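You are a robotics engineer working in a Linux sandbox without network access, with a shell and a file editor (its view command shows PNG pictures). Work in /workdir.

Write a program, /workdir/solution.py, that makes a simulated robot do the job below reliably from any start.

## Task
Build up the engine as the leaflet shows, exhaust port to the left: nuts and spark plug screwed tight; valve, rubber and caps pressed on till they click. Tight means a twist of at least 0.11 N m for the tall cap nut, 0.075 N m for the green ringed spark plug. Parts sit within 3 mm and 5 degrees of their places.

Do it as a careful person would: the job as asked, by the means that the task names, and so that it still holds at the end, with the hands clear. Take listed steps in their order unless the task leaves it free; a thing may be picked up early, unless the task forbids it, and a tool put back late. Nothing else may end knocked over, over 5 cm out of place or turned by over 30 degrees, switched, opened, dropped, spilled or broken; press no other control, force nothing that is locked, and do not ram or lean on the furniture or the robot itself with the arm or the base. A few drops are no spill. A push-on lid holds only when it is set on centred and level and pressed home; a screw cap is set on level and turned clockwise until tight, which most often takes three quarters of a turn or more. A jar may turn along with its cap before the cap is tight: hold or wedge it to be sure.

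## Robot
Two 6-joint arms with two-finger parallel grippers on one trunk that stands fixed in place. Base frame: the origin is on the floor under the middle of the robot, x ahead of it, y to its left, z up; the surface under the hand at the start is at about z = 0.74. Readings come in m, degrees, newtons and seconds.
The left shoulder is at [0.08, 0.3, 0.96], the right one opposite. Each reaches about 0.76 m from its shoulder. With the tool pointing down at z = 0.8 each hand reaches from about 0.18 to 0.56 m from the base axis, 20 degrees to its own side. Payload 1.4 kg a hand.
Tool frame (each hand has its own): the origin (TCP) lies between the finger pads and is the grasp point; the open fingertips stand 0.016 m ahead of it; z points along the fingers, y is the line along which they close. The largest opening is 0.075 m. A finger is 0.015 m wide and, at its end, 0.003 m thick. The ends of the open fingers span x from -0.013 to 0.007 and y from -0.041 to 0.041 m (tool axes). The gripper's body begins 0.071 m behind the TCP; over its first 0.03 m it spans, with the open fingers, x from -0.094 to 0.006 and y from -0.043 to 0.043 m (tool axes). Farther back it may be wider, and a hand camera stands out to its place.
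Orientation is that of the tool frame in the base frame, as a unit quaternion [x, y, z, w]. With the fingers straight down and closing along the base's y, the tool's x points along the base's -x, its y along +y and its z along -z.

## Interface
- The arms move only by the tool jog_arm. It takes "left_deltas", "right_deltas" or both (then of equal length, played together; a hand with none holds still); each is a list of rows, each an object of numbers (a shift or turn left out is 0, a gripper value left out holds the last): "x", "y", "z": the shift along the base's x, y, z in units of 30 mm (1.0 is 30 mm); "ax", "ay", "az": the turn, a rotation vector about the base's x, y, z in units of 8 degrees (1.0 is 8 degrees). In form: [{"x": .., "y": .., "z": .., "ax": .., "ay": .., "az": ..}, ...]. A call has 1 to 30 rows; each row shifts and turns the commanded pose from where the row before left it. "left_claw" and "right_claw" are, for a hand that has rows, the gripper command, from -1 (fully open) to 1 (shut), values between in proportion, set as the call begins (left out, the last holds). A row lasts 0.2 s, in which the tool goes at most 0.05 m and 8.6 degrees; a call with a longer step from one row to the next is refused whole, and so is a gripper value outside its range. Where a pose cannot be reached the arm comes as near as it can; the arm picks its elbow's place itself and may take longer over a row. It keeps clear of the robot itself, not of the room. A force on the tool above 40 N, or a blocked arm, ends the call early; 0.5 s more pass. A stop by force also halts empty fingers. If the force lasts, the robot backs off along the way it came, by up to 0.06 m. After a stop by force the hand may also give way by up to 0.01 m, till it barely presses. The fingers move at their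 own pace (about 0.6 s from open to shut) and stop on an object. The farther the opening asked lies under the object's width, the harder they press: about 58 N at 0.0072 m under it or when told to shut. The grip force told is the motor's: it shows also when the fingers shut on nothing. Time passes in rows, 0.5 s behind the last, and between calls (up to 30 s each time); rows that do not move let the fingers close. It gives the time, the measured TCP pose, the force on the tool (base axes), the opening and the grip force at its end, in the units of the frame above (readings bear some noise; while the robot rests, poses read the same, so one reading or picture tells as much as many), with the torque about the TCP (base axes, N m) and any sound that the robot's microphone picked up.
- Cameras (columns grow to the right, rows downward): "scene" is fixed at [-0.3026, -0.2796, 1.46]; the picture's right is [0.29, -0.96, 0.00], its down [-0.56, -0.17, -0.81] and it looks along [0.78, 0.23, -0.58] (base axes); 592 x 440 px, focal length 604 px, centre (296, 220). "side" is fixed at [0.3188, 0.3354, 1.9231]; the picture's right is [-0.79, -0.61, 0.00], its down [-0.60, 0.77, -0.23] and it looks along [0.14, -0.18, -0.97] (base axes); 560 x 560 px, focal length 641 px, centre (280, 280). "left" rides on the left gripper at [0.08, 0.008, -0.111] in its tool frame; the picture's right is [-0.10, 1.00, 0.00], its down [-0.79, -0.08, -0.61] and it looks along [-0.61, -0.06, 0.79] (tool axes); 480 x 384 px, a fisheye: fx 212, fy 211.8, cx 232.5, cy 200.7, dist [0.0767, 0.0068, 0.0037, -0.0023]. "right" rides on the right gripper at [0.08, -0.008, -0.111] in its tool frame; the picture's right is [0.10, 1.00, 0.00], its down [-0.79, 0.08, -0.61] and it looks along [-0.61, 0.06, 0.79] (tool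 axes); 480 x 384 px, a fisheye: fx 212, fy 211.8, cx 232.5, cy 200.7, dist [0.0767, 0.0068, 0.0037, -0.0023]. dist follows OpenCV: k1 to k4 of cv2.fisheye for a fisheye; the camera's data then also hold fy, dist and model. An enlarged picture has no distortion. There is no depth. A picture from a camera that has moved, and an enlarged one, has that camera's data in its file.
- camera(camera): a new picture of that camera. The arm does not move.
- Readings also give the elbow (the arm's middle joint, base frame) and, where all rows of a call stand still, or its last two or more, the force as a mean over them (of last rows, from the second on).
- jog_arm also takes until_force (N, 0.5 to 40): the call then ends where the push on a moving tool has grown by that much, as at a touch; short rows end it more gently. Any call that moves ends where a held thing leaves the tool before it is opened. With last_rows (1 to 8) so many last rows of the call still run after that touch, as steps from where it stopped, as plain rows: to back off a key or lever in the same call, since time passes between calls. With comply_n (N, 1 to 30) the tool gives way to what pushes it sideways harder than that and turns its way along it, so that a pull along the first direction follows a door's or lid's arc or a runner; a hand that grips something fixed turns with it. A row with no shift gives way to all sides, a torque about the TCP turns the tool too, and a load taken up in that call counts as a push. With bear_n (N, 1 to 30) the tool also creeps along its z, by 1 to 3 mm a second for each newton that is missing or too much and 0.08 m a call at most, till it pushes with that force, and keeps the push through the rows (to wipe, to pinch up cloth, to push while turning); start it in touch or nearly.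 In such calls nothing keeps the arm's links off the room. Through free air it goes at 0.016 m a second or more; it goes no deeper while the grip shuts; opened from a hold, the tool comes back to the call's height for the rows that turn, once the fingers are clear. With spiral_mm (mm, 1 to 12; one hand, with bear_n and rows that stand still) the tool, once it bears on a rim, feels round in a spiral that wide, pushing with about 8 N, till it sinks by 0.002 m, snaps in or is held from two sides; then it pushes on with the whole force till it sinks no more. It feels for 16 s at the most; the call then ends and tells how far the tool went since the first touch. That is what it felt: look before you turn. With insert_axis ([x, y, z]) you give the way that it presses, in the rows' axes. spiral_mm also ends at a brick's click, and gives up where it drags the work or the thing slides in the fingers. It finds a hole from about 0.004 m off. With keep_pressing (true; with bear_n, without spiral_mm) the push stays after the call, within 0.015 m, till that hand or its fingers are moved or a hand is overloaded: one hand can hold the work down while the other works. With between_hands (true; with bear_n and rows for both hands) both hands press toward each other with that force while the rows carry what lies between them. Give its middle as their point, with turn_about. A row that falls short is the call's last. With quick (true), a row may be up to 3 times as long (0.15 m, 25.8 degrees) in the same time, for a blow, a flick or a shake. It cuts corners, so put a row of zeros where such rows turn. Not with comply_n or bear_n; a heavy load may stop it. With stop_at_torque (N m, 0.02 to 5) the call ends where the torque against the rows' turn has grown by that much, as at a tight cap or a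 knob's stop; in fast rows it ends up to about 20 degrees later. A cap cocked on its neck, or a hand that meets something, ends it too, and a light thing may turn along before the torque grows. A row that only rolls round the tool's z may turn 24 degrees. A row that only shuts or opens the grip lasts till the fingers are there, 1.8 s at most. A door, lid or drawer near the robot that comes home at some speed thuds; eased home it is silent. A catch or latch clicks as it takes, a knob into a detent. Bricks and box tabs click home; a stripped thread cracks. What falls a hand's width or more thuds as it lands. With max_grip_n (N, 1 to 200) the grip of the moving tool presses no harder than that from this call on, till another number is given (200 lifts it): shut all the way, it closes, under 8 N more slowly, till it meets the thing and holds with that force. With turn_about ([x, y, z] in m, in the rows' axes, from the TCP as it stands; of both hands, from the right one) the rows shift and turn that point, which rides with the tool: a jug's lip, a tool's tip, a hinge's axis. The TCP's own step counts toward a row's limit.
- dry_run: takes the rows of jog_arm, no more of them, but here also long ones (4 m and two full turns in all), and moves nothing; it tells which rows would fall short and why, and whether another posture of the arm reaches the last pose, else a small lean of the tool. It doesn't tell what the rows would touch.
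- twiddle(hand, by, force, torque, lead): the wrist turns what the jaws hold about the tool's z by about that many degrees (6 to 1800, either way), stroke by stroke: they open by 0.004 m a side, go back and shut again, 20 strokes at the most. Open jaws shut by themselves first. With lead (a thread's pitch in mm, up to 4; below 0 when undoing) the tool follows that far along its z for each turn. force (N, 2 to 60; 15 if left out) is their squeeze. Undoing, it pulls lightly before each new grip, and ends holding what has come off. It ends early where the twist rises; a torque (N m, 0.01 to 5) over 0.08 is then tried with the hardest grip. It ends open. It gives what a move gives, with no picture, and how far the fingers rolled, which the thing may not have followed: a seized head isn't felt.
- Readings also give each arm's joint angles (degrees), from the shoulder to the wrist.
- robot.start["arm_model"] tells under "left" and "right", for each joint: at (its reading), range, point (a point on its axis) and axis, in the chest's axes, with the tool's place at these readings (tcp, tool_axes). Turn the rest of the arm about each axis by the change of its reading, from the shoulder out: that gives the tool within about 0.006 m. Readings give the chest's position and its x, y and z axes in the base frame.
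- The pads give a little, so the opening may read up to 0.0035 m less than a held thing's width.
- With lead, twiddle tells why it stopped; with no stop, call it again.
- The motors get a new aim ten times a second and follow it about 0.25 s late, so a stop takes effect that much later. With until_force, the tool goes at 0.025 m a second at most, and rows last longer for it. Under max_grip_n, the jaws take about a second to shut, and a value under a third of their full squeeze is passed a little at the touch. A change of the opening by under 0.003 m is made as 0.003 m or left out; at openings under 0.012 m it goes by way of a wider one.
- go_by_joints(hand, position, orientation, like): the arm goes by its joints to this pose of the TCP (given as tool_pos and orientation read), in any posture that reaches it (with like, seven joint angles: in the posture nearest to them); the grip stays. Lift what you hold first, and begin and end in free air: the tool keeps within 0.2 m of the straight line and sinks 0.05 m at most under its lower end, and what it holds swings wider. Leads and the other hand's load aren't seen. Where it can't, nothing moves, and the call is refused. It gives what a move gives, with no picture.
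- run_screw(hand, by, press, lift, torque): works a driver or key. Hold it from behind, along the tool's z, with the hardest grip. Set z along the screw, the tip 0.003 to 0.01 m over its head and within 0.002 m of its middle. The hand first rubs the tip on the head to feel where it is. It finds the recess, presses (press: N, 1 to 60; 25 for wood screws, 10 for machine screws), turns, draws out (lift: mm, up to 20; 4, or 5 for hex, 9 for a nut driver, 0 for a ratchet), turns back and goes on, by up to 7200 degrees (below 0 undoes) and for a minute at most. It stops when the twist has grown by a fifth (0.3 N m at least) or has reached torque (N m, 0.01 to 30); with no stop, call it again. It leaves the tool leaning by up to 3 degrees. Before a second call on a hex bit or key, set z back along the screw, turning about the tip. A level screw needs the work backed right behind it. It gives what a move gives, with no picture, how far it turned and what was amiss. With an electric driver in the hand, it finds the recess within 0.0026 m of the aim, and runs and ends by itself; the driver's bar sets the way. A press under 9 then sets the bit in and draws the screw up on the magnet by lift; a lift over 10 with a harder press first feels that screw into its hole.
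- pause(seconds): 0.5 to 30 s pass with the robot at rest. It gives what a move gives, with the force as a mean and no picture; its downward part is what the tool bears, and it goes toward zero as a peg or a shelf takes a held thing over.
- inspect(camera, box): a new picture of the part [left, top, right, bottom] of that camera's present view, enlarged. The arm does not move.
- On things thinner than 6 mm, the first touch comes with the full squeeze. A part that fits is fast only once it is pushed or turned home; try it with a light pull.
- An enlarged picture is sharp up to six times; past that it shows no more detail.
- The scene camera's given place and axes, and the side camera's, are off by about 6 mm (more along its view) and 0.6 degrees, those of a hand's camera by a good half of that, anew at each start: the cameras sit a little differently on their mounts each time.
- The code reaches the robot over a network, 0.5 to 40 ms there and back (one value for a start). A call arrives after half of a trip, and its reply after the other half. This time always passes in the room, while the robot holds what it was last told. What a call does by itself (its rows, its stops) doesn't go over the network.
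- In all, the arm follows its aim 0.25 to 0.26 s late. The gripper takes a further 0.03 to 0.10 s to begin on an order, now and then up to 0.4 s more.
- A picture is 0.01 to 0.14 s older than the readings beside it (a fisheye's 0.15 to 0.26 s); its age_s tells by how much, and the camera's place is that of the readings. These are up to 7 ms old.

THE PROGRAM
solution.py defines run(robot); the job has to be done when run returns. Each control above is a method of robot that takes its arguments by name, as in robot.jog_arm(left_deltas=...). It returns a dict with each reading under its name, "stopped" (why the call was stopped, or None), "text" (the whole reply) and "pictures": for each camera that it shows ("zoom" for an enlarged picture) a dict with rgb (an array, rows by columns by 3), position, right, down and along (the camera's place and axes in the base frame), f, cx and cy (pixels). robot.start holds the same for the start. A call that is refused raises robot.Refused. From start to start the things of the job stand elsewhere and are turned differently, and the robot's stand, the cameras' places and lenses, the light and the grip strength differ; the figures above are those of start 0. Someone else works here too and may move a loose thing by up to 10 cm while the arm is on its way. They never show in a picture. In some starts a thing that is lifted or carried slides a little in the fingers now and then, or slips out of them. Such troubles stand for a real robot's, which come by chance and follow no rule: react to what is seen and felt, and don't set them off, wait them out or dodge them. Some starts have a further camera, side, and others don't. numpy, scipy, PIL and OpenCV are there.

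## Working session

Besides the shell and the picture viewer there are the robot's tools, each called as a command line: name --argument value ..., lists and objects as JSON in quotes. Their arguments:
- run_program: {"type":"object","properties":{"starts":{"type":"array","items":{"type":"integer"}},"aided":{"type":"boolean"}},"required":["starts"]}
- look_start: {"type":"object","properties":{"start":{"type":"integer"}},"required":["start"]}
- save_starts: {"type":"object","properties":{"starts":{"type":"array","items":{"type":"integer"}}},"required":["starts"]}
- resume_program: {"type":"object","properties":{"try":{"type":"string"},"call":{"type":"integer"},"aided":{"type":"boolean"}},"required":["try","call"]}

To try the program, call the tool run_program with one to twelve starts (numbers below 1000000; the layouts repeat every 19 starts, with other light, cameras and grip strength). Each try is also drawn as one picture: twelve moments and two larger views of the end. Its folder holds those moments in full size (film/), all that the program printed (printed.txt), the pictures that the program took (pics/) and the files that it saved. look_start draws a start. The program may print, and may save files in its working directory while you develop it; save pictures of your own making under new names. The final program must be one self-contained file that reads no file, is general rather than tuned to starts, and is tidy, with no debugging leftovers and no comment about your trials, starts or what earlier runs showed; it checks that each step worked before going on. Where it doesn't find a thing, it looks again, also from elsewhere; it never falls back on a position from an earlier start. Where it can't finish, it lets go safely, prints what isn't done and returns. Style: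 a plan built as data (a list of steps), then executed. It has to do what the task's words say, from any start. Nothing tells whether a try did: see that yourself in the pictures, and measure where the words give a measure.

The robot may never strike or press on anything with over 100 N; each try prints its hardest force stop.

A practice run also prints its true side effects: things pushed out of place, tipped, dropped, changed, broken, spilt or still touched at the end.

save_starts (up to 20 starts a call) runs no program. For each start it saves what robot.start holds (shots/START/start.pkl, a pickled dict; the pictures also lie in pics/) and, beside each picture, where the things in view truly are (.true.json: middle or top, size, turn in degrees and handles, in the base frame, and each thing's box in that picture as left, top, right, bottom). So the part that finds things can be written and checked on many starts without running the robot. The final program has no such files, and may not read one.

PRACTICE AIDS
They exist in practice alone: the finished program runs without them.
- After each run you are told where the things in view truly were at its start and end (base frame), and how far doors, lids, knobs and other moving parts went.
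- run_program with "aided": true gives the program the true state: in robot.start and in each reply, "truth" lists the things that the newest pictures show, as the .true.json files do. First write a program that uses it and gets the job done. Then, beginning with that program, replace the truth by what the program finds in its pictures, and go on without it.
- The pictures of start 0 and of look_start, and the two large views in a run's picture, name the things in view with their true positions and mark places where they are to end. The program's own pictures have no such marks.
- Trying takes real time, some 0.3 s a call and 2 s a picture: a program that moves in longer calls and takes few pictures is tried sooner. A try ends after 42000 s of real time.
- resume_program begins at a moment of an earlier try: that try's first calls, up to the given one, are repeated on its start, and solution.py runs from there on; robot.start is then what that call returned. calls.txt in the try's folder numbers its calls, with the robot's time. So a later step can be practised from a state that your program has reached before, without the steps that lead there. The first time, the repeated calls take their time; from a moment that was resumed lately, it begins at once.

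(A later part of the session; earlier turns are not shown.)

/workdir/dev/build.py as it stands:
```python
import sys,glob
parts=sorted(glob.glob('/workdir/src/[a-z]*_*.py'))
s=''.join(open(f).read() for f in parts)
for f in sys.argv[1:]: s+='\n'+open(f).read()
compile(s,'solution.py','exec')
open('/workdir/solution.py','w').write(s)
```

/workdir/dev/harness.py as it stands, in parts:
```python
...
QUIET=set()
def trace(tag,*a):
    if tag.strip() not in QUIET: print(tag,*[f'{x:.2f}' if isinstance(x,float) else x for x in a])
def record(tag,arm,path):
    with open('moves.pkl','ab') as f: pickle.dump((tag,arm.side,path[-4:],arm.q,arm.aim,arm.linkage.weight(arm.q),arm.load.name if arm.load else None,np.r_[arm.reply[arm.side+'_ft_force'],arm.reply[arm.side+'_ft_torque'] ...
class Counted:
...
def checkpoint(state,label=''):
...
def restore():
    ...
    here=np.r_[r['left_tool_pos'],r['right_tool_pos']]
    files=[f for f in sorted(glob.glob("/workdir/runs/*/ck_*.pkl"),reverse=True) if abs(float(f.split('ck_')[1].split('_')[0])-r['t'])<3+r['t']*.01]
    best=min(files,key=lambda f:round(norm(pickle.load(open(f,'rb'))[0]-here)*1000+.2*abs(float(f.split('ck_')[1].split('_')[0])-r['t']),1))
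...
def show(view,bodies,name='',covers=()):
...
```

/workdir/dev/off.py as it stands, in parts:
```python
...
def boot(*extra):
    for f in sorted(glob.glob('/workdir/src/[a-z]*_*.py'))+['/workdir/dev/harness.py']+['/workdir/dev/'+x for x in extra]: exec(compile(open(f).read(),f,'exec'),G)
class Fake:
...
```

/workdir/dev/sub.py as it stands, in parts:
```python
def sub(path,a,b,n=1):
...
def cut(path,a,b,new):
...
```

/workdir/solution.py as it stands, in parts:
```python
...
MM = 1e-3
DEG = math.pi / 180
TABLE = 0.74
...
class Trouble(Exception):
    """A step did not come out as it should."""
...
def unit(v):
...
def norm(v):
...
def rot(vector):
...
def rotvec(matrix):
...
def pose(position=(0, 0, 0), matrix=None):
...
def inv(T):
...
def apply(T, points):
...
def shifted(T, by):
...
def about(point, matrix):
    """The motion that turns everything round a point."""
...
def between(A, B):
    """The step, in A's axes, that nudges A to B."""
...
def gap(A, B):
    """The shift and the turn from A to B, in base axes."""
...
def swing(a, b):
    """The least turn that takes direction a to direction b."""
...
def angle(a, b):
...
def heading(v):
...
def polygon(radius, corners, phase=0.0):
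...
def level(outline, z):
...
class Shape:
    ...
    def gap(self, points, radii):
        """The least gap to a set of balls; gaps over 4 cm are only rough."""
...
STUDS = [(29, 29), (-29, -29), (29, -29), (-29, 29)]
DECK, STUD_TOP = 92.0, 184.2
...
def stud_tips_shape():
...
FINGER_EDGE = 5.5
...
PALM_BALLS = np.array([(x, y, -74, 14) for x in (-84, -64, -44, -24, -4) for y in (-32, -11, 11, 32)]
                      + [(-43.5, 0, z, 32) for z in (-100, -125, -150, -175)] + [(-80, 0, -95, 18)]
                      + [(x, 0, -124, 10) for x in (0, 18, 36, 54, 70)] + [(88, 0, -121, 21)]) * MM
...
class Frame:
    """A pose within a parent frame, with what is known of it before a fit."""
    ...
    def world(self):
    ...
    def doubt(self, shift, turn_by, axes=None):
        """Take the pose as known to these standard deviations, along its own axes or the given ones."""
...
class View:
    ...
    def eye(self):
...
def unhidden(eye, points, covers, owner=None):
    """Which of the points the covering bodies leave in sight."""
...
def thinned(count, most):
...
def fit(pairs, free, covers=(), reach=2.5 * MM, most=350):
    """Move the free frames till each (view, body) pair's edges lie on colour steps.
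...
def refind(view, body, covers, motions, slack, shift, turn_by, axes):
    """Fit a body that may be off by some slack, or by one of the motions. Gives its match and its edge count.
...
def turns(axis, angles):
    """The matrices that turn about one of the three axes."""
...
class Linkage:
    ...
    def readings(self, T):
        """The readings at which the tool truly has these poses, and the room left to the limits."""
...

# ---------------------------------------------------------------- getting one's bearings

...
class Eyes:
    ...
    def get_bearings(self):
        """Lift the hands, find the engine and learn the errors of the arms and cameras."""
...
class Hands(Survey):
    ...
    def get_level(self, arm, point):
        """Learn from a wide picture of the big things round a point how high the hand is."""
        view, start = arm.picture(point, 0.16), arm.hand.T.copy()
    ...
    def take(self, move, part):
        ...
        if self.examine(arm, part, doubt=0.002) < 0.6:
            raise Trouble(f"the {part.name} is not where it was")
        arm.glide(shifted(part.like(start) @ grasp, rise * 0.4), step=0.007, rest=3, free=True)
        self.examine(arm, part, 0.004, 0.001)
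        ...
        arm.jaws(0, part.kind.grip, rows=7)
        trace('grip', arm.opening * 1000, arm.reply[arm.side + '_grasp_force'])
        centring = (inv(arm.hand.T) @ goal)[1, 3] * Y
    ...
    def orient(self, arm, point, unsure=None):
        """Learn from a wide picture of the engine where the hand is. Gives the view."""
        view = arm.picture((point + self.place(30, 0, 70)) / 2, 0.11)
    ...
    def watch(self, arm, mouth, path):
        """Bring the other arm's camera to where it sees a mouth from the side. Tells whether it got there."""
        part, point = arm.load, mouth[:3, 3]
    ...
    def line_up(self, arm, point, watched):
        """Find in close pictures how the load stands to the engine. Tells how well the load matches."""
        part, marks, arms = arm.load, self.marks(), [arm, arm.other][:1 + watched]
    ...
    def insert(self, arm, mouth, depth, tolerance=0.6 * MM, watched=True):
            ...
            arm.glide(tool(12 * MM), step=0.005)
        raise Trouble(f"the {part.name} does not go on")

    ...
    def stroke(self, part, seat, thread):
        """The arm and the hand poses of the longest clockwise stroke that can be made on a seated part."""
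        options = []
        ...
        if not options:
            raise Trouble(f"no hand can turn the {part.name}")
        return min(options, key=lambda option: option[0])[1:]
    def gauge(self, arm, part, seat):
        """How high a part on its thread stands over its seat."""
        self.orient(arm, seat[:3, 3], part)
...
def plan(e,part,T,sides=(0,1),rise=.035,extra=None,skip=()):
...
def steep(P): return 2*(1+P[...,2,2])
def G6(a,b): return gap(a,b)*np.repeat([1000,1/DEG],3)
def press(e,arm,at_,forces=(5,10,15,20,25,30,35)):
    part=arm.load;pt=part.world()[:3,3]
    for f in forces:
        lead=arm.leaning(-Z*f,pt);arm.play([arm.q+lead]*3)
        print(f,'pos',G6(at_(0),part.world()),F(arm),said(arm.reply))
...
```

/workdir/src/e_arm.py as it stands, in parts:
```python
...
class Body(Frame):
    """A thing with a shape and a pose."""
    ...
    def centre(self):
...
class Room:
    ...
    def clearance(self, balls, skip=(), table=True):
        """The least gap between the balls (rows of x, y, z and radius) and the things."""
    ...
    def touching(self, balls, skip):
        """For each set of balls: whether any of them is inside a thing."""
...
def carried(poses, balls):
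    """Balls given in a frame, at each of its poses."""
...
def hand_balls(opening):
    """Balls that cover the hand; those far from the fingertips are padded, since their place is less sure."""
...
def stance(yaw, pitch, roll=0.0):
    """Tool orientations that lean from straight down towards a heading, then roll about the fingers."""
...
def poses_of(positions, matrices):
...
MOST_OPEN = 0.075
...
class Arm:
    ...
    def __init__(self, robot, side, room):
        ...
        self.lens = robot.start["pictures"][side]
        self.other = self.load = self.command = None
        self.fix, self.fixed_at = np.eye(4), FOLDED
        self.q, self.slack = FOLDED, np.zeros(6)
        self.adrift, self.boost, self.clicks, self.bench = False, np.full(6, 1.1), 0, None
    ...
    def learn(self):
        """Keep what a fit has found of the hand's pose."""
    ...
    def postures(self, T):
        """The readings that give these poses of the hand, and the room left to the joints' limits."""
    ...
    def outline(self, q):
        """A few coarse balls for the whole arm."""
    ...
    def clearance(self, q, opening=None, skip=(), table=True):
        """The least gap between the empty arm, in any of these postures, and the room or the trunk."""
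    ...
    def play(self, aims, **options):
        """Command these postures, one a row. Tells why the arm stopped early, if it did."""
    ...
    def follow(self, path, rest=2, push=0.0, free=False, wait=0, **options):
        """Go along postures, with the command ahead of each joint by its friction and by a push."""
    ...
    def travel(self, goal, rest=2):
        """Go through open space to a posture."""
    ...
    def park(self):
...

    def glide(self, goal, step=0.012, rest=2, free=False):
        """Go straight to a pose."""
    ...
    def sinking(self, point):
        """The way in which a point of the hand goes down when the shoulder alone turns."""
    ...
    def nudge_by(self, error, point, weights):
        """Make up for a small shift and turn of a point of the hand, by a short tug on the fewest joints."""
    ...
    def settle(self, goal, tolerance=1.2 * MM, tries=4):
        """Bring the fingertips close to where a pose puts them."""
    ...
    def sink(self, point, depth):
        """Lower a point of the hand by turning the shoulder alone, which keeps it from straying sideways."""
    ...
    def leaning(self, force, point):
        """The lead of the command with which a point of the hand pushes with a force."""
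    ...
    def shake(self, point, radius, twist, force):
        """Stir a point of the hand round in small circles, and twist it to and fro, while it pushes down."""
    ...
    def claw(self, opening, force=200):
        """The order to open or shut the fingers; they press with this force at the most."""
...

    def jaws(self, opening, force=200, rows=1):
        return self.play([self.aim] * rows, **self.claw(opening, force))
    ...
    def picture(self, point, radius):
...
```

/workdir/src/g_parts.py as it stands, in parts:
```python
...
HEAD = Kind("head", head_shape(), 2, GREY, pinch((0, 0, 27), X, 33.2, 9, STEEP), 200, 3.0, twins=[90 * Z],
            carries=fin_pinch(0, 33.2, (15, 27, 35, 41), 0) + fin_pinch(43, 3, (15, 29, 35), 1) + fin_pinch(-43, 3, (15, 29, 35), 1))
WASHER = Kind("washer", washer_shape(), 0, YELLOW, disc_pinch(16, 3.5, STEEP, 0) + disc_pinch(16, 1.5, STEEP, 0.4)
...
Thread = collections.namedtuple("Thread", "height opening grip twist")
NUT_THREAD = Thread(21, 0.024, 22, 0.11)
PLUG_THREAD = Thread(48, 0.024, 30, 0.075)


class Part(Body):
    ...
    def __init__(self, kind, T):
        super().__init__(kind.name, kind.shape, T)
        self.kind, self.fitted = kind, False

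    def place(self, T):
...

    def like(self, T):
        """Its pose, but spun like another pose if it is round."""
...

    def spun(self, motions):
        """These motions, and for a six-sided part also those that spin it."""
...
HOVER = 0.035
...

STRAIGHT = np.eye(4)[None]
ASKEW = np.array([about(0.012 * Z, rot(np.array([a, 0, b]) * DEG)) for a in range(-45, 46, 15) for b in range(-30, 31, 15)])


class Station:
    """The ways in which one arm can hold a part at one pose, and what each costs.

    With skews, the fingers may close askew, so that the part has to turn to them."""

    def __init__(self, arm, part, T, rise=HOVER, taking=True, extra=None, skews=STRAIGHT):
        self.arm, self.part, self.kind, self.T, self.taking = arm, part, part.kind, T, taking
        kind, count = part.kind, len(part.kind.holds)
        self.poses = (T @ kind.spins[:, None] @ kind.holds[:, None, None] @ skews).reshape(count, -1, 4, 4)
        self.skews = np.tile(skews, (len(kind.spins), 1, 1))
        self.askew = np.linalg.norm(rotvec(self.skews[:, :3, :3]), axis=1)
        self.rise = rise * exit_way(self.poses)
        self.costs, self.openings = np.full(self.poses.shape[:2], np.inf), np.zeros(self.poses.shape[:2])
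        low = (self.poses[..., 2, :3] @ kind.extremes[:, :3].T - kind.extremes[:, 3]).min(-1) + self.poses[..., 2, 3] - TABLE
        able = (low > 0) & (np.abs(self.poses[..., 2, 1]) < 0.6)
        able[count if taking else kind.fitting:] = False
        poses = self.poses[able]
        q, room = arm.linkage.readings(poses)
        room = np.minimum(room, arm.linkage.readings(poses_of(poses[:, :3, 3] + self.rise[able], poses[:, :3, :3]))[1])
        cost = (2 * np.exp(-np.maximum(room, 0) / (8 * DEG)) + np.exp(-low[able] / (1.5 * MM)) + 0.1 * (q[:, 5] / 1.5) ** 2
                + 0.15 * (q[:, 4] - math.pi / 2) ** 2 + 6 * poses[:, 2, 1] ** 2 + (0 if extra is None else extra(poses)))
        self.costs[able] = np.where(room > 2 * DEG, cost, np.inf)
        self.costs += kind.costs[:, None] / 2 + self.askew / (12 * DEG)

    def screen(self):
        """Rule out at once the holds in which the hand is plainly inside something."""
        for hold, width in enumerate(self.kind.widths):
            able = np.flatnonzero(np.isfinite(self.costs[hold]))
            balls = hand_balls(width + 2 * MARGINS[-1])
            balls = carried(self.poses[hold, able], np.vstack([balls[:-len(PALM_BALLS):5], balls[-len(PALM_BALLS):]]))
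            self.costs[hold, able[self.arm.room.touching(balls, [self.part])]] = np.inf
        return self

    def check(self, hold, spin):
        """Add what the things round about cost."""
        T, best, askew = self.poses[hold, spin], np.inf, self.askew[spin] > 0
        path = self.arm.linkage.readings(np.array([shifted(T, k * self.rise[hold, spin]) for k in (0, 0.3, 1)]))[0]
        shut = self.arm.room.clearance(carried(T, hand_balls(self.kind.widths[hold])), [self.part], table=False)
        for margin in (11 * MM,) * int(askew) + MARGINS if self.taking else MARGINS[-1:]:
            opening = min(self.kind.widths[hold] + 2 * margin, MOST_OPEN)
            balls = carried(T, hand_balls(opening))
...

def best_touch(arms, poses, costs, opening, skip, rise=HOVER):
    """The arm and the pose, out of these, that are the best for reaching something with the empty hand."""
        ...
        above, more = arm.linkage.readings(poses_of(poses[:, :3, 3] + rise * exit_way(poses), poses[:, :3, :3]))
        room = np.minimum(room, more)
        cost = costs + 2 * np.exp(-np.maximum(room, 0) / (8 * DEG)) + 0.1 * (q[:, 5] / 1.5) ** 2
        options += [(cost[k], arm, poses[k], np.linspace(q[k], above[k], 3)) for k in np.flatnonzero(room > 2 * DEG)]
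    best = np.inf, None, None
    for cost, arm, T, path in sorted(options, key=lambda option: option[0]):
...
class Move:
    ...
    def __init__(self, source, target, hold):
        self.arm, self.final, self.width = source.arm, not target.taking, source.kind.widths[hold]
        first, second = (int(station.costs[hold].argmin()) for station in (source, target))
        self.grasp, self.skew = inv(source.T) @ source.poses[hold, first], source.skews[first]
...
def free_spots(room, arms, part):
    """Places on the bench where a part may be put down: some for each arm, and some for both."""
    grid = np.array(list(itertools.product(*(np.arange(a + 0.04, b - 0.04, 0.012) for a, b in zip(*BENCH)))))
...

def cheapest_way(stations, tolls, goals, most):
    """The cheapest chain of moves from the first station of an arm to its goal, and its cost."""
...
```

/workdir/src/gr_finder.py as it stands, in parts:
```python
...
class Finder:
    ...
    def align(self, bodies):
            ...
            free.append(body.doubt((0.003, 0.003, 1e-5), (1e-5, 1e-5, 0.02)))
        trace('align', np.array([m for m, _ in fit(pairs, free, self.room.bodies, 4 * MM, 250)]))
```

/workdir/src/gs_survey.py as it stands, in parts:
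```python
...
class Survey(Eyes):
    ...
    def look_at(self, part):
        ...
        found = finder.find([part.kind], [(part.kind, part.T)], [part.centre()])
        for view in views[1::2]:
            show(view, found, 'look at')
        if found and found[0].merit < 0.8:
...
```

```bash
cd /workdir/dev; cat > /tmp/ed.py <<'EOF'
from sub import *
P='src/g_parts.py'
sub(P,'''        self.kind, self.fitted = kind, False
''','''        self.kind, self.fitted, self.shunned = kind, False, 0.0
''')
cut(P,'class Station:','def best_touch','''class Station:
    """The ways in which one arm can hold a part at one pose, and what each costs.

    With skews, the fingers may close askew, so that the part has to turn to them. If the arm has the part
    already, that hold is the only one."""

    def __init__(self, arm, part, T, rise=HOVER, taking=True, extra=None, skews=STRAIGHT):
        self.arm, self.part, self.kind, self.T, self.taking = arm, part, part.kind, T, taking
        kind = part.kind
        holds, self.widths, costs, self.leeway = kind.holds, kind.widths, kind.costs + part.shunned, 0.0
        if arm.load is part:
            holds, self.widths, costs, self.leeway = inv(part.T)[None], [arm.opening + MM], np.zeros(1), 1.5 * MM
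        self.poses = (T @ kind.spins[:, None] @ holds[:, None, None] @ skews).reshape(len(holds), -1, 4, 4)
        self.skews = np.tile(skews, (len(kind.spins), 1, 1))
        self.askew = np.linalg.norm(rotvec(self.skews[:, :3, :3]), axis=1)
        self.rise = rise * exit_way(self.poses)
        self.costs, self.openings = np.full(self.poses.shape[:2], np.inf), np.zeros(self.poses.shape[:2])
        low = (self.poses[..., 2, :3] @ kind.extremes[:, :3].T - kind.extremes[:, 3]).min(-1)
        low += self.poses[..., 2, 3] - TABLE + self.leeway
        able = (low > 0) & (np.abs(self.poses[..., 2, 1]) < 0.6)
        able[len(holds) if taking else kind.fitting:] = False
        poses = self.poses[able]
        q, room = arm.linkage.readings(poses)
        room = np.minimum(room, arm.linkage.readings(poses_of(poses[:, :3, 3] + self.rise[able], poses[:, :3, :3]))[1])
        cost = (strain(q, room) + np.exp(-low[able] / (1.5 * MM)) + 6 * poses[:, 2, 1] ** 2
                + (0 if extra is None else extra(arm, poses)))
        self.costs[able] = cost
        self.costs += costs[:, None] / 2 + self.askew / (12 * DEG)

    def screen(self):
        """Rule out at once the holds in which the hand is plainly inside something."""
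        for hold, width in enumerate(self.widths):
            able = np.flatnonzero(np.isfinite(self.costs[hold]))
            balls = hand_balls(width + 2 * MARGINS[-1])
            balls = carried(self.poses[hold, able], np.vstack([balls[:-len(PALM_BALLS):5], balls[-len(PALM_BALLS):]]))
            self.costs[hold, able[self.arm.room.touching(balls, [self.part])]] = np.inf
        return self

    def check(self, hold, spin):
        """Add what the things round about cost."""
        T, best, askew = self.poses[hold, spin], np.inf, self.askew[spin] > 0
        path = self.arm.linkage.readings(np.array([shifted(T, k * self.rise[hold, spin]) for k in (0, 0.3, 1)]))[0]
        shut = self.arm.room.clearance(carried(T, hand_balls(self.widths[hold])), [self.part], table=False)
        for margin in (11 * MM,) * int(askew) + MARGINS if self.taking else MARGINS[-1:]:
            opening = min(self.widths[hold] + 2 * margin, MOST_OPEN)
            balls = carried(T, hand_balls(opening))
            least = min(shut, self.arm.clearance(path, opening, [] if askew else [self.part], table=False)) + self.leeway
            if least > 0 and (balls[:, 2] - balls[:, 3]).min() + self.leeway > TABLE:
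                cost = 2 * math.exp(-least / (2.5 * MM)) + self.taking * max(MARGINS[0] - margin, 0) * 120
                if cost < best:
                    best, self.openings[hold, spin] = cost, opening
            if least > 6 * MM or least < -9 * MM:
                break
        self.costs[hold, spin] += best
        self.openings[hold, spin] = max(self.openings[hold, spin], MM)

    def confirm(self, hold):
        """Check the best spin for a hold against the things round about. Tells whether it already was."""
        spin = int(self.costs[hold].argmin())
        known = self.openings[hold, spin] > 0
        if not known:
            self.check(hold, spin)
        return known

    def best(self):
        """How the part that the arm has is best spun here; None if it cannot be brought here."""
        while self.costs.min() < np.inf:
            if self.confirm(0):
                return self.kind.spins[self.costs.argmin()]
        return None


''')
sub(P,'''STRAIGHT = np.eye(4)[None]
''','''def strain(q, room):
    """How awkward these postures are."""
    cost = 2 * np.exp(-np.maximum(room, 0) / (8 * DEG)) + 0.1 * (q[:, 5] / 1.5) ** 2 + 0.15 * (q[:, 4] - math.pi / 2) ** 2
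    return np.where(room > 2 * DEG, cost, np.inf)


STRAIGHT = np.eye(4)[None]
''')
sub(P,'''        room = np.minimum(room, more)
        cost = costs + 2 * np.exp(-np.maximum(room, 0) / (8 * DEG)) + 0.1 * (q[:, 5] / 1.5) ** 2
        options += [(cost[k], arm, poses[k], np.linspace(q[k], above[k], 3)) for k in np.flatnonzero(room > 2 * DEG)]
''','''        cost = costs + strain(q, np.minimum(room, more))
        options += [(cost[k], arm, poses[k], np.linspace(q[k], above[k], 3)) for k in np.flatnonzero(cost < np.inf)]
''')
sub(P,'''        self.arm, self.final, self.width = source.arm, not target.taking, source.kind.widths[hold]
''','''        self.arm, self.final, self.hold, self.width = source.arm, not target.taking, hold, source.widths[hold]
''')
sub(P,'''def cheapest_way(''','''def way_down(arm):
    """The pose in which an arm best sets its load on the bench, however it holds it."""
    part, balls, options = arm.load, hand_balls(arm.opening + 2 * MARGINS[-1]), []
    ups = np.vstack([(rest @ part.kind.spins)[:, 2, :3] for rest in part.kind.rests])
    for spot, free in free_spots(arm.room, [arm], part):
        yaw, pitch, roll = (a.ravel() * DEG for a in np.meshgrid(range(-90, 91, 30), range(-30, 91, 8), range(-180, 180, 10)))
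        T = poses_of(np.zeros(3), stance(heading(spot - arm.linkage.foot) + yaw, pitch, roll))
        load = T @ part.T
        lowest = (load[:, 2, :3] @ part.shape.corners.T).min(1) + load[:, 2, 3]
        fall = np.maximum(lowest - (T[:, 2, :3] @ balls[:, :3].T - balls[:, 3]).min(1), 0)
        T[:, :3, 3] = spot - (load @ np.r_[part.shape.middle, 1])[:, :3] * [1, 1, 0] + np.outer(fall - lowest, Z)
        tilt = np.arccos(np.minimum(load[:, 2, :3] @ ups.T, 1).max(1))
        cost = strain(*arm.linkage.readings(T)) + tilt / (8 * DEG) + fall / (3 * MM) + 2 * math.exp(-free / 0.015)
        options += [(cost[k], T[k]) for k in np.argsort(cost)[:60] if cost[k] < np.inf]
    for _, T in sorted(options, key=lambda option: option[0]):
        path, room = arm.linkage.readings(np.array([T, shifted(T, HOVER * Z)]))
        if room.min() > 2 * DEG and arm.clearance(path, arm.opening + 0.012, [part], table=False) > 2 * MM:
            return T @ part.T
    raise Trouble(f"there is no room to put the {part.name} down")


def cheapest_way(''')
open('/workdir/'+P,'a').write('''

def plan_aside(arms, part):
    """The move that takes a part to a free spot, or None."""
    stations = [[Station(arm, part, part.T).screen()] for arm in arms]
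    ways = [(toll, *cheapest_way(stations, [np.inf], [Station(arm, part, T) for arm in arms], 1))
            for T, toll in stopovers(arms[0].room, arms, part) if norm(T[:3, 3] - part.T[:3, 3]) > 0.06]
    moves = min(ways, key=lambda way: way[0] + way[2], default=(0, [], 0))[1]
    return moves[0] if moves else None
''')
sub(P,'''            carries=fin_pinch(0, 33.2, (15, 27, 35, 41), 0) + fin_pinch(43, 3, (15, 29, 35), 1) + fin_pinch(-43, 3, (15, 29, 35), 1))''','''            carries=fin_pinch(0, 33.2, (15, 27, 35, 41), 0))''')

E='src/e_arm.py'
sub(E,'''    def glide(self, goal''','''    def retreat(self):
        """Lift the hand and its load till they are clear of things."""
        for _ in range(6):
            if self.free(self.q[None]) > 0.006:
                return
            goal = shifted(self.hand.T, 0.025 * (exit_way(self.hand.T) if self.load is None else Z))
            if self.postures(goal)[1] < 0:
                return
            self.glide(goal, step=0.008, rest=1)

    def glide(self, goal''')
sub(E,'''        self.other = self.load = self.command = None
''','''        self.other = self.load = self.command = None
        self.gripped = 0.0
''')
sub(E,'''    def jaws(self, opening''','''    def has_lost(self):
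        return self.load is not None and self.opening < 0.4 * self.gripped

    def jaws(self, opening''')
EOF
python3 /tmp/ed.py
cat > /workdir/src/h_skills.py <<'EOF'


# ---------------------------------------------------------------- handling parts

def fingertips(point):
    """Poses of the hand in which the lowest edge of the fingertips is at a point."""
    yaw, lean = (a.ravel() * DEG for a in np.meshgrid(range(0, 360, 15), range(0, 60, 6)))
    R = stance(yaw, lean)
    edge = np.c_[FINGER_EDGE * np.minimum(lean / (15 * DEG), 1), 0 * lean, 16 + 0 * lean] * MM
    return poses_of(point - (R @ edge[..., None])[..., 0], R)


def steepness(poses):
    return 2 * (1 + poses[:, 2, 2])


class Hands(Survey):
    """Taking parts up and putting them down."""

    def examine(self, arm, part, slack=0.012, doubt=0.005):
        """Find a resting part again in a close picture. Tells whether it is there."""
        view, start = arm.picture(part.centre(), part.shape.radius + slack), part.T.copy()
        motions = [about(part.centre(), rot(Z * a * DEG)) for a in (0, -6, 6, -12, 12)]
        match = refind(view, part, self.covers(arm), part.spun(motions), slack, np.array([doubt, doubt, 0.0015]),
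                       (1.5 * DEG, 1.5 * DEG, 8 * DEG), np.eye(3))[0]
        trace('examine', part.name, match, G6(start, part.T))
        show(view, [part], 'examine')
        if match < 0.6:
            part.T = start
        return match >= 0.6

    def examine_load(self, arm):
        """Find how the part sits in the fingers. Tells whether it was made out."""
        part, axes = arm.load, arm.hand.T[:3, :3]
        if arm.has_lost():
            raise Trouble(f"the {part.name} has slipped out of the fingers")
        start, tips, best = part.T.copy(), apply(arm.hand.T, [0, 0, 0.01]), (0.5, part.T.copy())
        for slack, most, handicap in ((0.006, 12, 0), (0.016, 30, 0.06)):
            view = arm.picture(part.centre(), part.shape.radius + slack + 0.002)
            motions = [about(tips, rot(axes[:, 1] * a * DEG)) for a in sorted(range(-most, most + 1, 6), key=abs)]
            match = refind(view, part, [], part.spun(motions), slack, np.array([0.25, 0.1, 0.25]) * slack,
                           (2 * DEG, 5 * DEG, 3 * DEG), axes)[0]
            trace('load', part.name, match, G6(start, part.T), 'opening', arm.opening * 1000)
            show(view, [part], 'load')
            best = max(best, (match - handicap, part.T), key=lambda result: result[0])
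            part.T = start
            if match > 0.72:
                break
        part.T = best[1]
        return best[0] > 0.5

    def get_level(self, arm, point):
        """Learn from a wide picture of the big things round a point how high the hand is."""
        view = arm.picture(point, 0.16)
        bodies = [body for body in self.things(BLOCK, BOARD, RACK) if norm(body.centre() - point) < 0.2]
        free = [arm.hand.doubt(0.002, 0.005)] + [body.doubt((0.003, 0.003, 1e-5), (1e-5, 1e-5, 0.02)) for body in bodies]
        fit([(view, body) for body in bodies + [self.engine]], free, self.covers(arm), reach=6 * MM)
        trace('level', G6(arm.hand.prior, arm.hand.T))
        arm.learn()

    def take(self, move, part):
        """Pick a part up, with a look at it from several heights on the way down."""
        arm, start, way = move.arm, part.T, exit_way(part.T @ move.grasp)

        def tool(height):
            return shifted(part.like(start) @ move.grasp, height * way)

        arm.other.park()
        arm.jaws(move.opening)
        heights = [0.08, HOVER, 0.014]
        path, room = arm.postures(np.array([tool(height) for height in np.linspace(0.08, HOVER, 4)]))
        if room.min() < 2 * DEG or arm.free(path) < 2 * MM:
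            del heights[0]
        arm.travel(arm.postures(tool(heights[0]))[0], rest=3)
        self.get_level(arm, part.centre())
        seen = self.examine(arm, part, doubt=0.002)
        for height in heights[1:]:
            if not seen and height < HOVER:
                raise Trouble(f"the {part.name} is not where it was")
            arm.glide(tool(height), step=0.007, rest=3, free=True)
            seen |= self.examine(arm, part, *((0.004, 0.001) if seen else (0.012, 0.002)))
        arm.glide(tool(MM), step=0.005)
        arm.settle(tool(0))
        arm.jaws(0, part.kind.grip, rows=7)
        trace('grip', arm.opening * 1000, 'of', move.width * 1000, arm.reply[arm.side + '_grasp_force'], G6(tool(0), arm.hand.T))
        if not 0.55 * move.width < arm.opening < move.width + 4 * MM:
            arm.jaws(move.opening, rows=4)
            arm.glide(shifted(arm.hand.T, HOVER * way), step=0.008)
            raise Trouble(f"the fingers have missed the {part.name}")
        centring = (inv(arm.hand.T) @ tool(0))[1, 3] * Y
        part.T, part.parent = shifted(move.skew @ inv(arm.hand.T) @ part.T, -centring), arm.hand
        arm.load, arm.gripped = part, arm.opening
        arm.glide(shifted(arm.hand.T, HOVER * way), step=0.008, rest=3)
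        arm.retreat()
        return self.examine_load(arm)

    def release(self, arm, rise=HOVER, margin=3 * MM):
        arm.load.hand_over(None)
        arm.load = None
        arm.play([arm.q] * 2)
        arm.jaws(min(arm.opening + 2 * margin + 1.5 * MM, MOST_OPEN), rows=4)
        arm.glide(shifted(arm.hand.T, rise * exit_way(arm.hand.T)), step=0.006, rest=3)

    def put_down(self, arm, planned=None):
        """Set the load on the bench: as planned, if the hold allows it."""
        part = arm.load
        for _ in range(3):
            spin = None if planned is None else Station(arm, part, planned, taking=False).best()
            T, hold = way_down(arm) if spin is None else planned @ spin, part.T
            arm.travel(arm.postures(shifted(T, 0.025 * Z) @ inv(hold))[0], rest=3)
            self.examine_load(arm)
            T = T @ inv(part.spun_to(hold)) @ part.T
            if norm(between(hold, part.spun_to(hold)) * np.repeat([1, 0.04], 3)) < 4 * MM:
                break
        self.get_level(arm, T[:3, 3])
        arm.glide(shifted(T, 4 * MM * Z) @ inv(part.T), step=0.007, rest=0)
        arm.glide(shifted(T, -4 * MM * Z) @ inv(part.T), step=0.002)
        trace('put down', spin is not None, G6(T, part.world()))
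        self.release(arm, margin=5 * MM)
        part.T = pose((*part.T[:2, 3], T[2, 3]), T[:3, :3])

    def recover(self):
        """Bring both hands into the open, and empty."""
        for arm in self.arms:
            if arm.load is not None:
                arm.play([arm.q] * 3)
            if arm.has_lost():
                arm.load.hand_over(None)
                arm.load = None
            if arm.load is None and arm.reply[arm.side + "_grasp_force"] > 4:
                arm.jaws(min(arm.opening + 0.008, MOST_OPEN), rows=4)
            arm.retreat()
        for arm in self.arms:
            if arm.load is not None:
                arm.other.park()
                self.put_down(arm)


# ---------------------------------------------------------------- fitting parts

class Fitter(Hands):
    """Work at the engine."""

    def __init__(self, robot):
        super().__init__(robot)
        self.tips = None

    def marks(self, point):
        """The things on the engine by which a camera finds its place near a point."""
        self.tips = self.tips or Body("tips", stud_tips_shape(), np.eye(4), self.engine)
        return [self.engine, self.tips] + [body for body in self.room.bodies if getattr(body, "fitted", False)
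                                           and norm(body.centre() - point) < 0.07 + 1.5 * body.shape.radius]

    def orient(self, arm, point):
        """Learn from a wide picture of the engine where the hand is."""
        view = arm.picture((point + self.place(30, 0, 70)) / 2, 0.11)
        arm.hand.doubt(0.003, 0.01)
        fit([(view, body) for body in self.marks(point)], [arm.hand], self.covers(arm), reach=6 * MM)
        trace('orient', arm.side, G6(arm.hand.prior, arm.hand.T))
        arm.learn()

    def watch(self, arm, mouth, path):
        """Bring the other arm's camera to where it sees a mouth from the side. Tells whether it got there."""
        part, point = arm.load, mouth[:3, 3]
        hand = Frame(shifted(mouth, 3 * MM * Z) @ inv(part.T))
        bodies = [Body(body.name, body.shape, body.T, hand) for body in arm.cover()]
        bodies += [body for body in self.room.bodies if body is not part]
        ahead = heading(point - apply(hand.T, arm.mount[:3, 3]))
        held = Body(part.name, part.shape, part.T, hand)

        def want(eyes):
            way = point - eyes
            return 4 * np.cos(np.arctan2(way[:, 1], way[:, 0]) - ahead) ** 2

        def sees(eye):
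            points = apply(held.world(), part.shape.outline(apply(inv(held.world()), eye))[0])
            points = points[thinned(len(points), 200)]
            points = points[unhidden(eye, points, [held], held)]
            rim = point + level(polygon(4 * MM, 6), 1.5 * MM)
            return unhidden(eye, points, bodies).mean() > 0.35 and unhidden(eye, rim, bodies).mean() > 0.8

        return arm.other.face(point, (0.19, 0.3), (10, 42), want, sees, path)

    def line_up(self, arm, point, watched):
        """Find in close pictures how the load stands to the engine."""
        part, marks, arms = arm.load, self.marks(point), [arm, arm.other][:1 + watched]
        if arm.has_lost():
            raise Trouble(f"the {part.name} has slipped out of the fingers")
        radius = max(0.04, part.shape.radius + 0.005)
        views = [one.picture((point + part.centre()) / 2, radius) for one in arms]
        free = [arm.hand.doubt(0.0015, 0.005), arm.other.hand.doubt(0.0005, 0.001)]
        free += [part.doubt((0.002, 0.0006, 0.002), (1 * DEG, 3 * DEG, 2 * DEG), arm.hand.T[:3, :3])]
        free += [body.doubt(0.3 * MM, 0.4 * DEG) for body in marks[2:]]
        covers = self.covers(arm) + arm.cover()
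        fit([(view, body) for view in views for body in marks], free, covers, reach=3 * MM)
        fit([(view, part) for view in views], [part], covers, reach=3 * MM)
        results = fit([(view, body) for body in [part] + marks for view in views], free, covers, reach=MM)
        trace('line up', np.array(results[:3 * len(views)]).T[0], G6(arm.hand.prior, arm.hand.T)[:3], 'part', G6(part.prior, part.T), 'sd', np.sqrt(np.diag(part.spread))[:3] * 1000)
        for view in views: show(view, [part] + marks, 'line up', covers)
        for one in arms:
            one.learn()
        return max(match for match, _ in results[:len(views)])

    def align(self, arm, mouth, watched):
        """Bring the load in line with a pose some millimetres under it. Gives its height over that pose."""
        part = arm.load
        lever = float(np.clip(part.shape.radius, 0.018, 0.04))
        for count in range(13):
            if self.line_up(arm, mouth()[:3, 3], watched) < 0.5:
                self.examine_load(arm)
            way, error = arm.sinking(part.world()[:3, 3]), gap(part.world(), part.over(mouth()))
            height = -error[2]
            error[:3] -= way * error[2] / way[2]
            trace('off', error[:2] * 1000, 'height', height * 1000, error[3:] / DEG)
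            if not 2.5 * MM < height < 8 * MM:
                error[:3] += way * (height - 5 * MM) / -way[2]
            error[3:5] *= max(0, 1 - 0.5 * MM / lever / max(norm(error[3:5]), 1e-9))
            weights = np.diag([1, 1, 1, lever, lever, lever if part.kind.order else 0])
            weights[:3, :3] -= 0.7 * np.outer(way, way)
            if count == 12 or norm(weights @ error) < 0.55 * MM * (1 + count / 16):
                return height
            if norm(weights @ error) > 5 * MM:
                self.bring_to(arm, mouth(), 7 * MM)
            else:
                arm.nudge_by(error, part.world()[:3, 3], weights)

    def bring_to(self, arm, T, height, **options):
        arm.glide(shifted(arm.load.over(T), height * Z) @ inv(arm.load.T), step=0.005, **options)

    def insert(self, arm, mouth, depth, watched, free):
        """Bring the load over a pose at which it enters an opening, and lower it so deep."""
        part = arm.load
        for _ in range(3):
            self.orient(arm, mouth()[:3, 3])
            if free:
                self.examine_load(arm)
            self.bring_to(arm, mouth(), 7.5 * MM, free=free)
            height = self.align(arm, mouth, watched)
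            arm.sink(part.world()[:3, 3], height + depth)
            self.line_up(arm, mouth()[:3, 3], watched)
            error = gap(part.over(mouth()), part.world())
            trace('lowered', error * np.repeat([1000, 1 / DEG], 3))
            if error[2] < -depth / 2 and norm(error[:2]) < 2.5 * MM:
                return
            self.bring_to(arm, mouth(), 12 * MM)
        raise Trouble(f"the {part.name} does not go on")

    def locate(self, arm, part, poses):
        """Find which of these poses, roughly, a part on the engine has. Tells whether it has one."""
        point, eyes = apply(poses[0], part.shape.middle), []
        covers = [body for body in self.room.bodies if body is not part]
        points = apply(poses[0], part.shape.edges[thinned(len(part.shape.edges), 60), :3])
        for count in range(3):
            if count and not any(one.other.park() or one.face(
                    point, (0.17 + part.shape.radius, 0.3 + part.shape.radius), (25, 75),
                    lambda ahead: sum(5 * np.exp(-np.sum((ahead - eye) ** 2, 1) / 0.12 ** 2) for eye in eyes),
                    lambda eye: unhidden(eye, points, covers).mean() > 0.3) for one in [arm]):
                arm = arm.other
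                continue
            self.orient(arm, point)
            view, results = arm.picture(point, part.shape.radius + 0.015), []
            eyes.append(view.eye())
            for T in poses:
                part.place(T)
                fit([(view, part)], [part.doubt(2 * MM, 4 * DEG)], self.covers(arm), reach=3 * MM)
                match, edges = fit([(view, part)], [part], self.covers(arm), MM)[0]
                results.append((match * min(edges / 25, 1), part.world()))
            match, T = max(results, key=lambda result: result[0])
            part.place(T if match > 0.62 else poses[0])
            trace('locate', part.name, np.array([m for m, _ in results]), G6(poses[0], T))
            show(view, [part], 'locate', self.covers(arm))
            if match > 0.62:
                return True
        return False

    def touch(self, part, spot, opening, dislike=lambda poses: 0):
        """Set the fingertips of one hand on a spot of a part, given in the part's frame. Gives the arm."""
        point = apply(part.world(), spot)
        poses = fingertips(point + MM * Z)
        rise = max(HOVER, self.place(0, 0, STUD_TOP + 10)[2] - point[2]) if opening == STRADDLE else HOVER
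        arm, T = best_touch(self.arms, poses, steepness(poses) + dislike(poses), opening, [part], rise)
        if arm is None:
            raise Trouble(f"no hand reaches the {part.name}")
        arm.other.park()
        arm.jaws(opening, 20, rows=3)
        arm.travel(arm.postures(shifted(T, rise * Z))[0], rest=3)
        self.orient(arm, point)
        arm.glide(shifted(T, 5 * MM * Z), step=0.008, free=True)
        self.orient(arm, point)
        arm.settle(shifted(T, 4 * MM * Z))
        arm.sink(point, 7 * MM)
        return arm

    def stroke(self, part, seat, thread):
        """The arm and the hand poses of the longest clockwise stroke that can be made on a seated part."""
        options = []
        for arm, lean in itertools.product(self.arms, range(24, 72, 6)):
            hold = pinch((0, 0, thread.height), Y, 0, 3, [lean])[0][0]
            yaws = heading(seat[:3, 3] - arm.linkage.foot) - np.arange(-120, 121, 5) * DEG
            poses = poses_of(seat[:3, 3], turns(2, yaws)) @ hold
            q, room = arm.linkage.readings(poses)
            room = np.minimum(room, arm.linkage.readings(poses_of(poses[:, :3, 3] + 0.012 * Z, poses[:, :3, :3]))[1])
            room = [r if r > 0 and arm.clearance(one[None], thread.opening, [part]) > MM else -1 for one, r in zip(q, room)]
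            for steps in (24, 12):
                windows = np.lib.stride_tricks.sliding_window_view(room, steps + 1).min(1)
                first = int(windows.argmax())
                if windows[first] > 3 * DEG:
                    cost = 24 / steps + lean / 90 + 2 * math.exp(-windows[first] / (5 * DEG))
                    options.append((cost, arm, poses[first:first + steps + 1]))
        if not options:
            raise Trouble(f"no hand can turn the {part.name}")
        return min(options, key=lambda option: option[0])[1:]

    def gauge(self, arm, part, seat):
        """How high a part on its thread stands over its seat."""
        self.orient(arm, seat[:3, 3])
        view, start = arm.picture(part.centre(), part.shape.radius + 0.01), part.world()
        part.place(pose((*seat[:2, 3], start[2, 3]), swing(start[:3, 2], Z) @ start[:3, :3]))
        match = refind(view, part, self.covers(arm), part.spun([np.eye(4)]), 0.005, np.array([0.0005, 0.0005, 0.003]),
                       (2 * DEG, 2 * DEG, 10 * DEG), np.eye(3))[0]
        show(view, [part], 'gauge')
        trace('gauge', match, gap(seat, part.world())[:3] * 1000, 'tilt', angle(part.world()[:3, 2], Z) / DEG, 'phase', heading(part.world()[:3, 0]) / DEG % 60)
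        if match < 0.55:
            part.place(start)
            raise Trouble(f"the {part.name} is not to be seen on its thread")
        return gap(seat, part.world())[2]

    def screw(self, part, seat, thread):
        """Turn a part that stands on its thread till the fingers slip on it. Tells whether it is tight."""
        arm, poses = self.stroke(part, seat, thread)
        trace('stroke', arm.side, len(poses), angle(poses[0, :3, 2], -Z) / DEG)
        arm.other.park()
        arm.jaws(thread.opening)
        height = gap(seat, part.world())[2]
        rise = (part.shape.high[2] - thread.height * MM + 0.02) * Z
        arm.travel(arm.postures(shifted(poses[0], height * Z + rise))[0], rest=3)

        def path():
            return arm.postures(poses_of(poses[:, :3, 3] + height * Z, poses[:, :3, :3]))[0]

        def turn_once(**claw):
            twists = []
            for piece, options in ((path()[1:-6], claw), (path()[-6:], {})):
                arm.follow(piece, rest=1, push=arm.leaning(-2 * Z, seat[:3, 3]), **options)
                twists.append(arm.reply[arm.side + "_ft_torque"][2])
                trace('  twist', twists[-1], arm.opening * 1000, arm.reply[arm.side + '_grasp_force'], np.array(arm.reply[arm.side + '_ft_force']))
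            arm.follow(path()[-2::-2], wait=4, **arm.claw(thread.opening))
            return np.array(twists)

        height = self.gauge(arm, part, seat)
        arm.glide(shifted(poses[0], height * Z), step=0.006)
        idle, slips = turn_once(), 0
        for count in range(1, 40 * 24 // len(poses)):
            twist = np.max(turn_once(wait=7, **arm.claw(0, thread.grip)) - idle)
            slips = slips + 1 if twist > thread.twist else 0
            if slips >= 2 or count % 4 == 0:
                height = self.gauge(arm, part, seat)
            if slips >= 2 and height < 1.2 * MM or slips == 8:
                break
        arm.glide(shifted(arm.hand.T, rise), step=0.008)
        return slips >= 2 and height < 2.5 * MM
EOF
cat > /workdir/src/i_plan.py <<'EOF'


# ---------------------------------------------------------------- the plan

# Each step puts a part on its seat, a point in the frame of the part that bears it. The rest are heights over
# the seat: the gates, at which the part enters something; how deep it is let into each; and how low the
# fingers take it. All are in mm.
Step = collections.namedtuple("Step", "kind bearer seat gates depth low finish")

PLAN = [
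    Step(OIL_CAP, None, (140, -12, 77.8), [10.2], 6, 0, "press"),
    Step(VALVE, None, (86, 0, 62), [26], 12, 0, "press"),
    Step(RUBBER, VALVE, (0, 0, 34), [10], 7, 0, "press"),
    *[Step(DOWEL, None, (x, y, 87), [STUD_TOP - 87], 7, 6, "drop") for x, y in STUDS[:2]],
    Step(BASE_GASKET, None, (0, 0, DECK), [STUD_TOP - DECK], 7, 48, "aim"),
    Step(BARREL, None, (0, 0, 83.5), [STUD_TOP - 93.5, 48.7, 10], 7, 0, "bed"),
    Step(HEAD_GASKET, None, (0, 0, 157.5), [STUD_TOP - 157.5], 7, 6, "drop"),
    Step(HEAD, None, (0, 0, 159), [STUD_TOP - 159], 7, 0, "bed"),
    *[Step(WASHER, None, (x, y, 171), [STUD_TOP - 171], 4.5, 9.5, "drop") for x, y in STUDS],
    *[Step(NUT, None, (x, y, 173.5), [STUD_TOP - 173.5], 4, 2, "screw") for x, y in STUDS],
    Step(PLUG, HEAD, (0, 0, 0), [12], 5, 3, "screw"),
    Step(PLUG_CAP, PLUG, (0, 0, 35), [34], 7, 0, "press"),
]
EOF
cat > /workdir/src/j_job.py <<'EOF'


# ---------------------------------------------------------------- carrying the plan out

class Job(Fitter):
    """Does the steps of a plan, checks each, and tries again where one goes wrong."""

    def __init__(self, robot):
        super().__init__(robot)
        self.done, self.part, self.placed, self.clicked = 0, None, False, False

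    def seat(self, step, spin=np.eye(4), height=0.0):
        """The pose of a step's part, so many mm over its seat."""
        bearer = self.engine if step.bearer is None else self.things(step.bearer)[0]
        return pose(apply(bearer.world(), np.array(step.seat) * MM) + height * MM * Z, self.engine.T[:3, :3]) @ spin

    def goal(self, step, part, arm):
        """The station at which an arm fits a part."""
        point = self.seat(step)[:3, 3]

        def extra(arm, poses):
            cost = steepness(poses) * (step.finish == "press")
            if step.finish == "screw":
                cost += np.minimum(((np.arccos(-poses[:, 2, 2]) - 36 * DEG) / (25 * DEG)) ** 2 + (poses[:, 2, 0] > 0), 1.5)
                cost += sum(0.4 * (arm.linkage.readings(about(point, rot(-Z * a)) @ poses)[1] < 3 * DEG) for a in (0.7, 1.5))
            return cost

        return Station(arm, part, self.seat(step, height=step.low), self.headroom(step), False, extra)

    def headroom(self, step):
        return (step.gates[0] - step.low) * MM + 0.02

    def moves(self, step, part):
        return plan_moves(self.arms, part, [self.goal(step, part, arm).screen() for arm in self.arms])

    # ---- getting a part into the hand

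    def renew(self, part):
        """Have a close look at a loose part, and look for it if it has gone."""
        return self.look_at(part) or self.search(part.kind, part.centre())

    def choose(self, step):
        """The part to take next, which may be one that is in the way, and the move for it."""
        if not self.loose(step.kind):
            self.search(step.kind, None if self.part is None else self.part.centre())
        parts, options = self.loose(step.kind), []
        for part in sorted(parts, key=lambda one: (one is not self.part, norm(one.centre() - self.engine.centre()))):
            options.append((self.moves(step, part)[1] if len(parts) > 1 else 0, part))
            if options[-1][0] < 2 * REGRASP_COST + 2:
                break
        part = min(options, key=lambda option: option[0])[1]
        self.part = self.renew(part)
        self.part.shunned = part.shunned
        moves, cost = self.moves(step, self.part)
        trace('plan', self.part.name, cost, describe(self, moves))
        if moves:
            return self.part, moves[0]
        return self.clear_way(step, self.part)

    def clear_way(self, step, part):
        """A loose part that keeps the hands from another, and the move that takes it aside."""
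        others = [body for body in self.room.bodies if isinstance(getattr(body, "kind", None), Kind)
                  and not body.fitted and body is not part and norm(body.centre() - part.centre()) < 0.2]
        for other in sorted(others, key=lambda body: norm(body.centre() - part.centre()) - body.shape.radius):
            self.room.bodies.remove(other)
            helps = self.moves(step, part)[0]
            self.room.bodies.append(other)
            if helps and plan_aside(self.arms, other):
                other = self.renew(other)
                move = plan_aside(self.arms, other)
                if move:
                    return other, move
        raise Trouble(f"no hand can get at the {part.name}")

    def fetch(self, step):
        """Take a step's part, putting it down on the way where need be. Gives the arm and the part's spin."""
        for _ in range(7):
            part, move = self.choose(step)
            try:
                seen = self.take(move, part)
            except Trouble:
                holds = part.kind.holds
                part.shunned = part.shunned + np.exp(-np.sum((holds - holds[move.hold]) ** 2, (1, 2)) / 0.15)
                raise
            spin = self.goal(step, part, move.arm).best() if move.final and seen else None
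            if spin is not None:
                return move.arm, spin
            self.put_down(move.arm, None if move.final else move.goal)
        raise Trouble(f"no hold on the {step.kind.name} serves")

    # ---- putting it on

    def put_on(self, step, arm, spin):
        """Take the load to its seat and let it go there."""
        part, gate = arm.load, step.gates[0]
        for _ in range(3):
            hold = part.T
            high = self.seat(step, spin, gate + (45 if part.kind.weight else 22))
            arm.travel(arm.postures(high @ inv(hold))[0], rest=3)
            self.examine_load(arm)
            spin = spin @ inv(part.spun_to(hold)) @ part.T
            if norm(between(hold, part.spun_to(hold)) * np.repeat([1, 0.04], 3)) < 3 * MM:
                break
            spin = self.goal(step, part, arm).best()
            if spin is None:
                raise Trouble(f"the {part.name} has shifted in the fingers")
        way = [self.seat(step, spin, height) @ inv(part.T) for height in np.linspace(step.low, gate + 40, 4)]
        watched = self.watch(arm, self.seat(step, spin, gate), arm.postures(np.array(way))[0])
        trace('watched', watched)
        if watched:
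            self.orient(arm.other, self.seat(step, spin, gate)[:3, 3])
        clicks = arm.clicks
        for gate in step.gates:
            self.insert(arm, lambda: self.seat(step, spin, gate), step.depth * MM, watched, gate == step.gates[0])
        self.placed = True
        try:
            getattr(self, step.finish)(step, arm, spin, watched, clicks)
        finally:
            self.clicked = arm.clicks > clicks
            self.release(arm, max(self.headroom(step), HOVER))
        return arm

    def drop(self, step, arm, spin, watched, clicks):
        if gap(self.seat(step), arm.load.world())[2] > (step.low + 3) * MM:
            self.bring_to(arm, self.seat(step, spin), step.low * MM)

    def aim(self, step, arm, spin, watched, clicks):
        self.bring_to(arm, self.seat(step, spin), (step.low + 2) * MM)
        self.align(arm, lambda: self.seat(step, spin, step.low - 4), watched)

    def bed(self, step, arm, spin, watched, clicks):
        part = arm.load
        self.bring_to(arm, self.seat(step, spin), -2 * MM)
        for force in (3, 5, 7, 9):
            self.line_up(arm, part.world()[:3, 3], watched)
            trace('bed', G6(self.seat(step, spin), part.world()))
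            if self.standing(step, part) < 1.5 * MM:
                break
            arm.shake(part.centre(), 2 * MM, 4 * DEG, force + part.kind.weight / 2)

    def press(self, step, arm, spin, watched, clicks):
        part = arm.load
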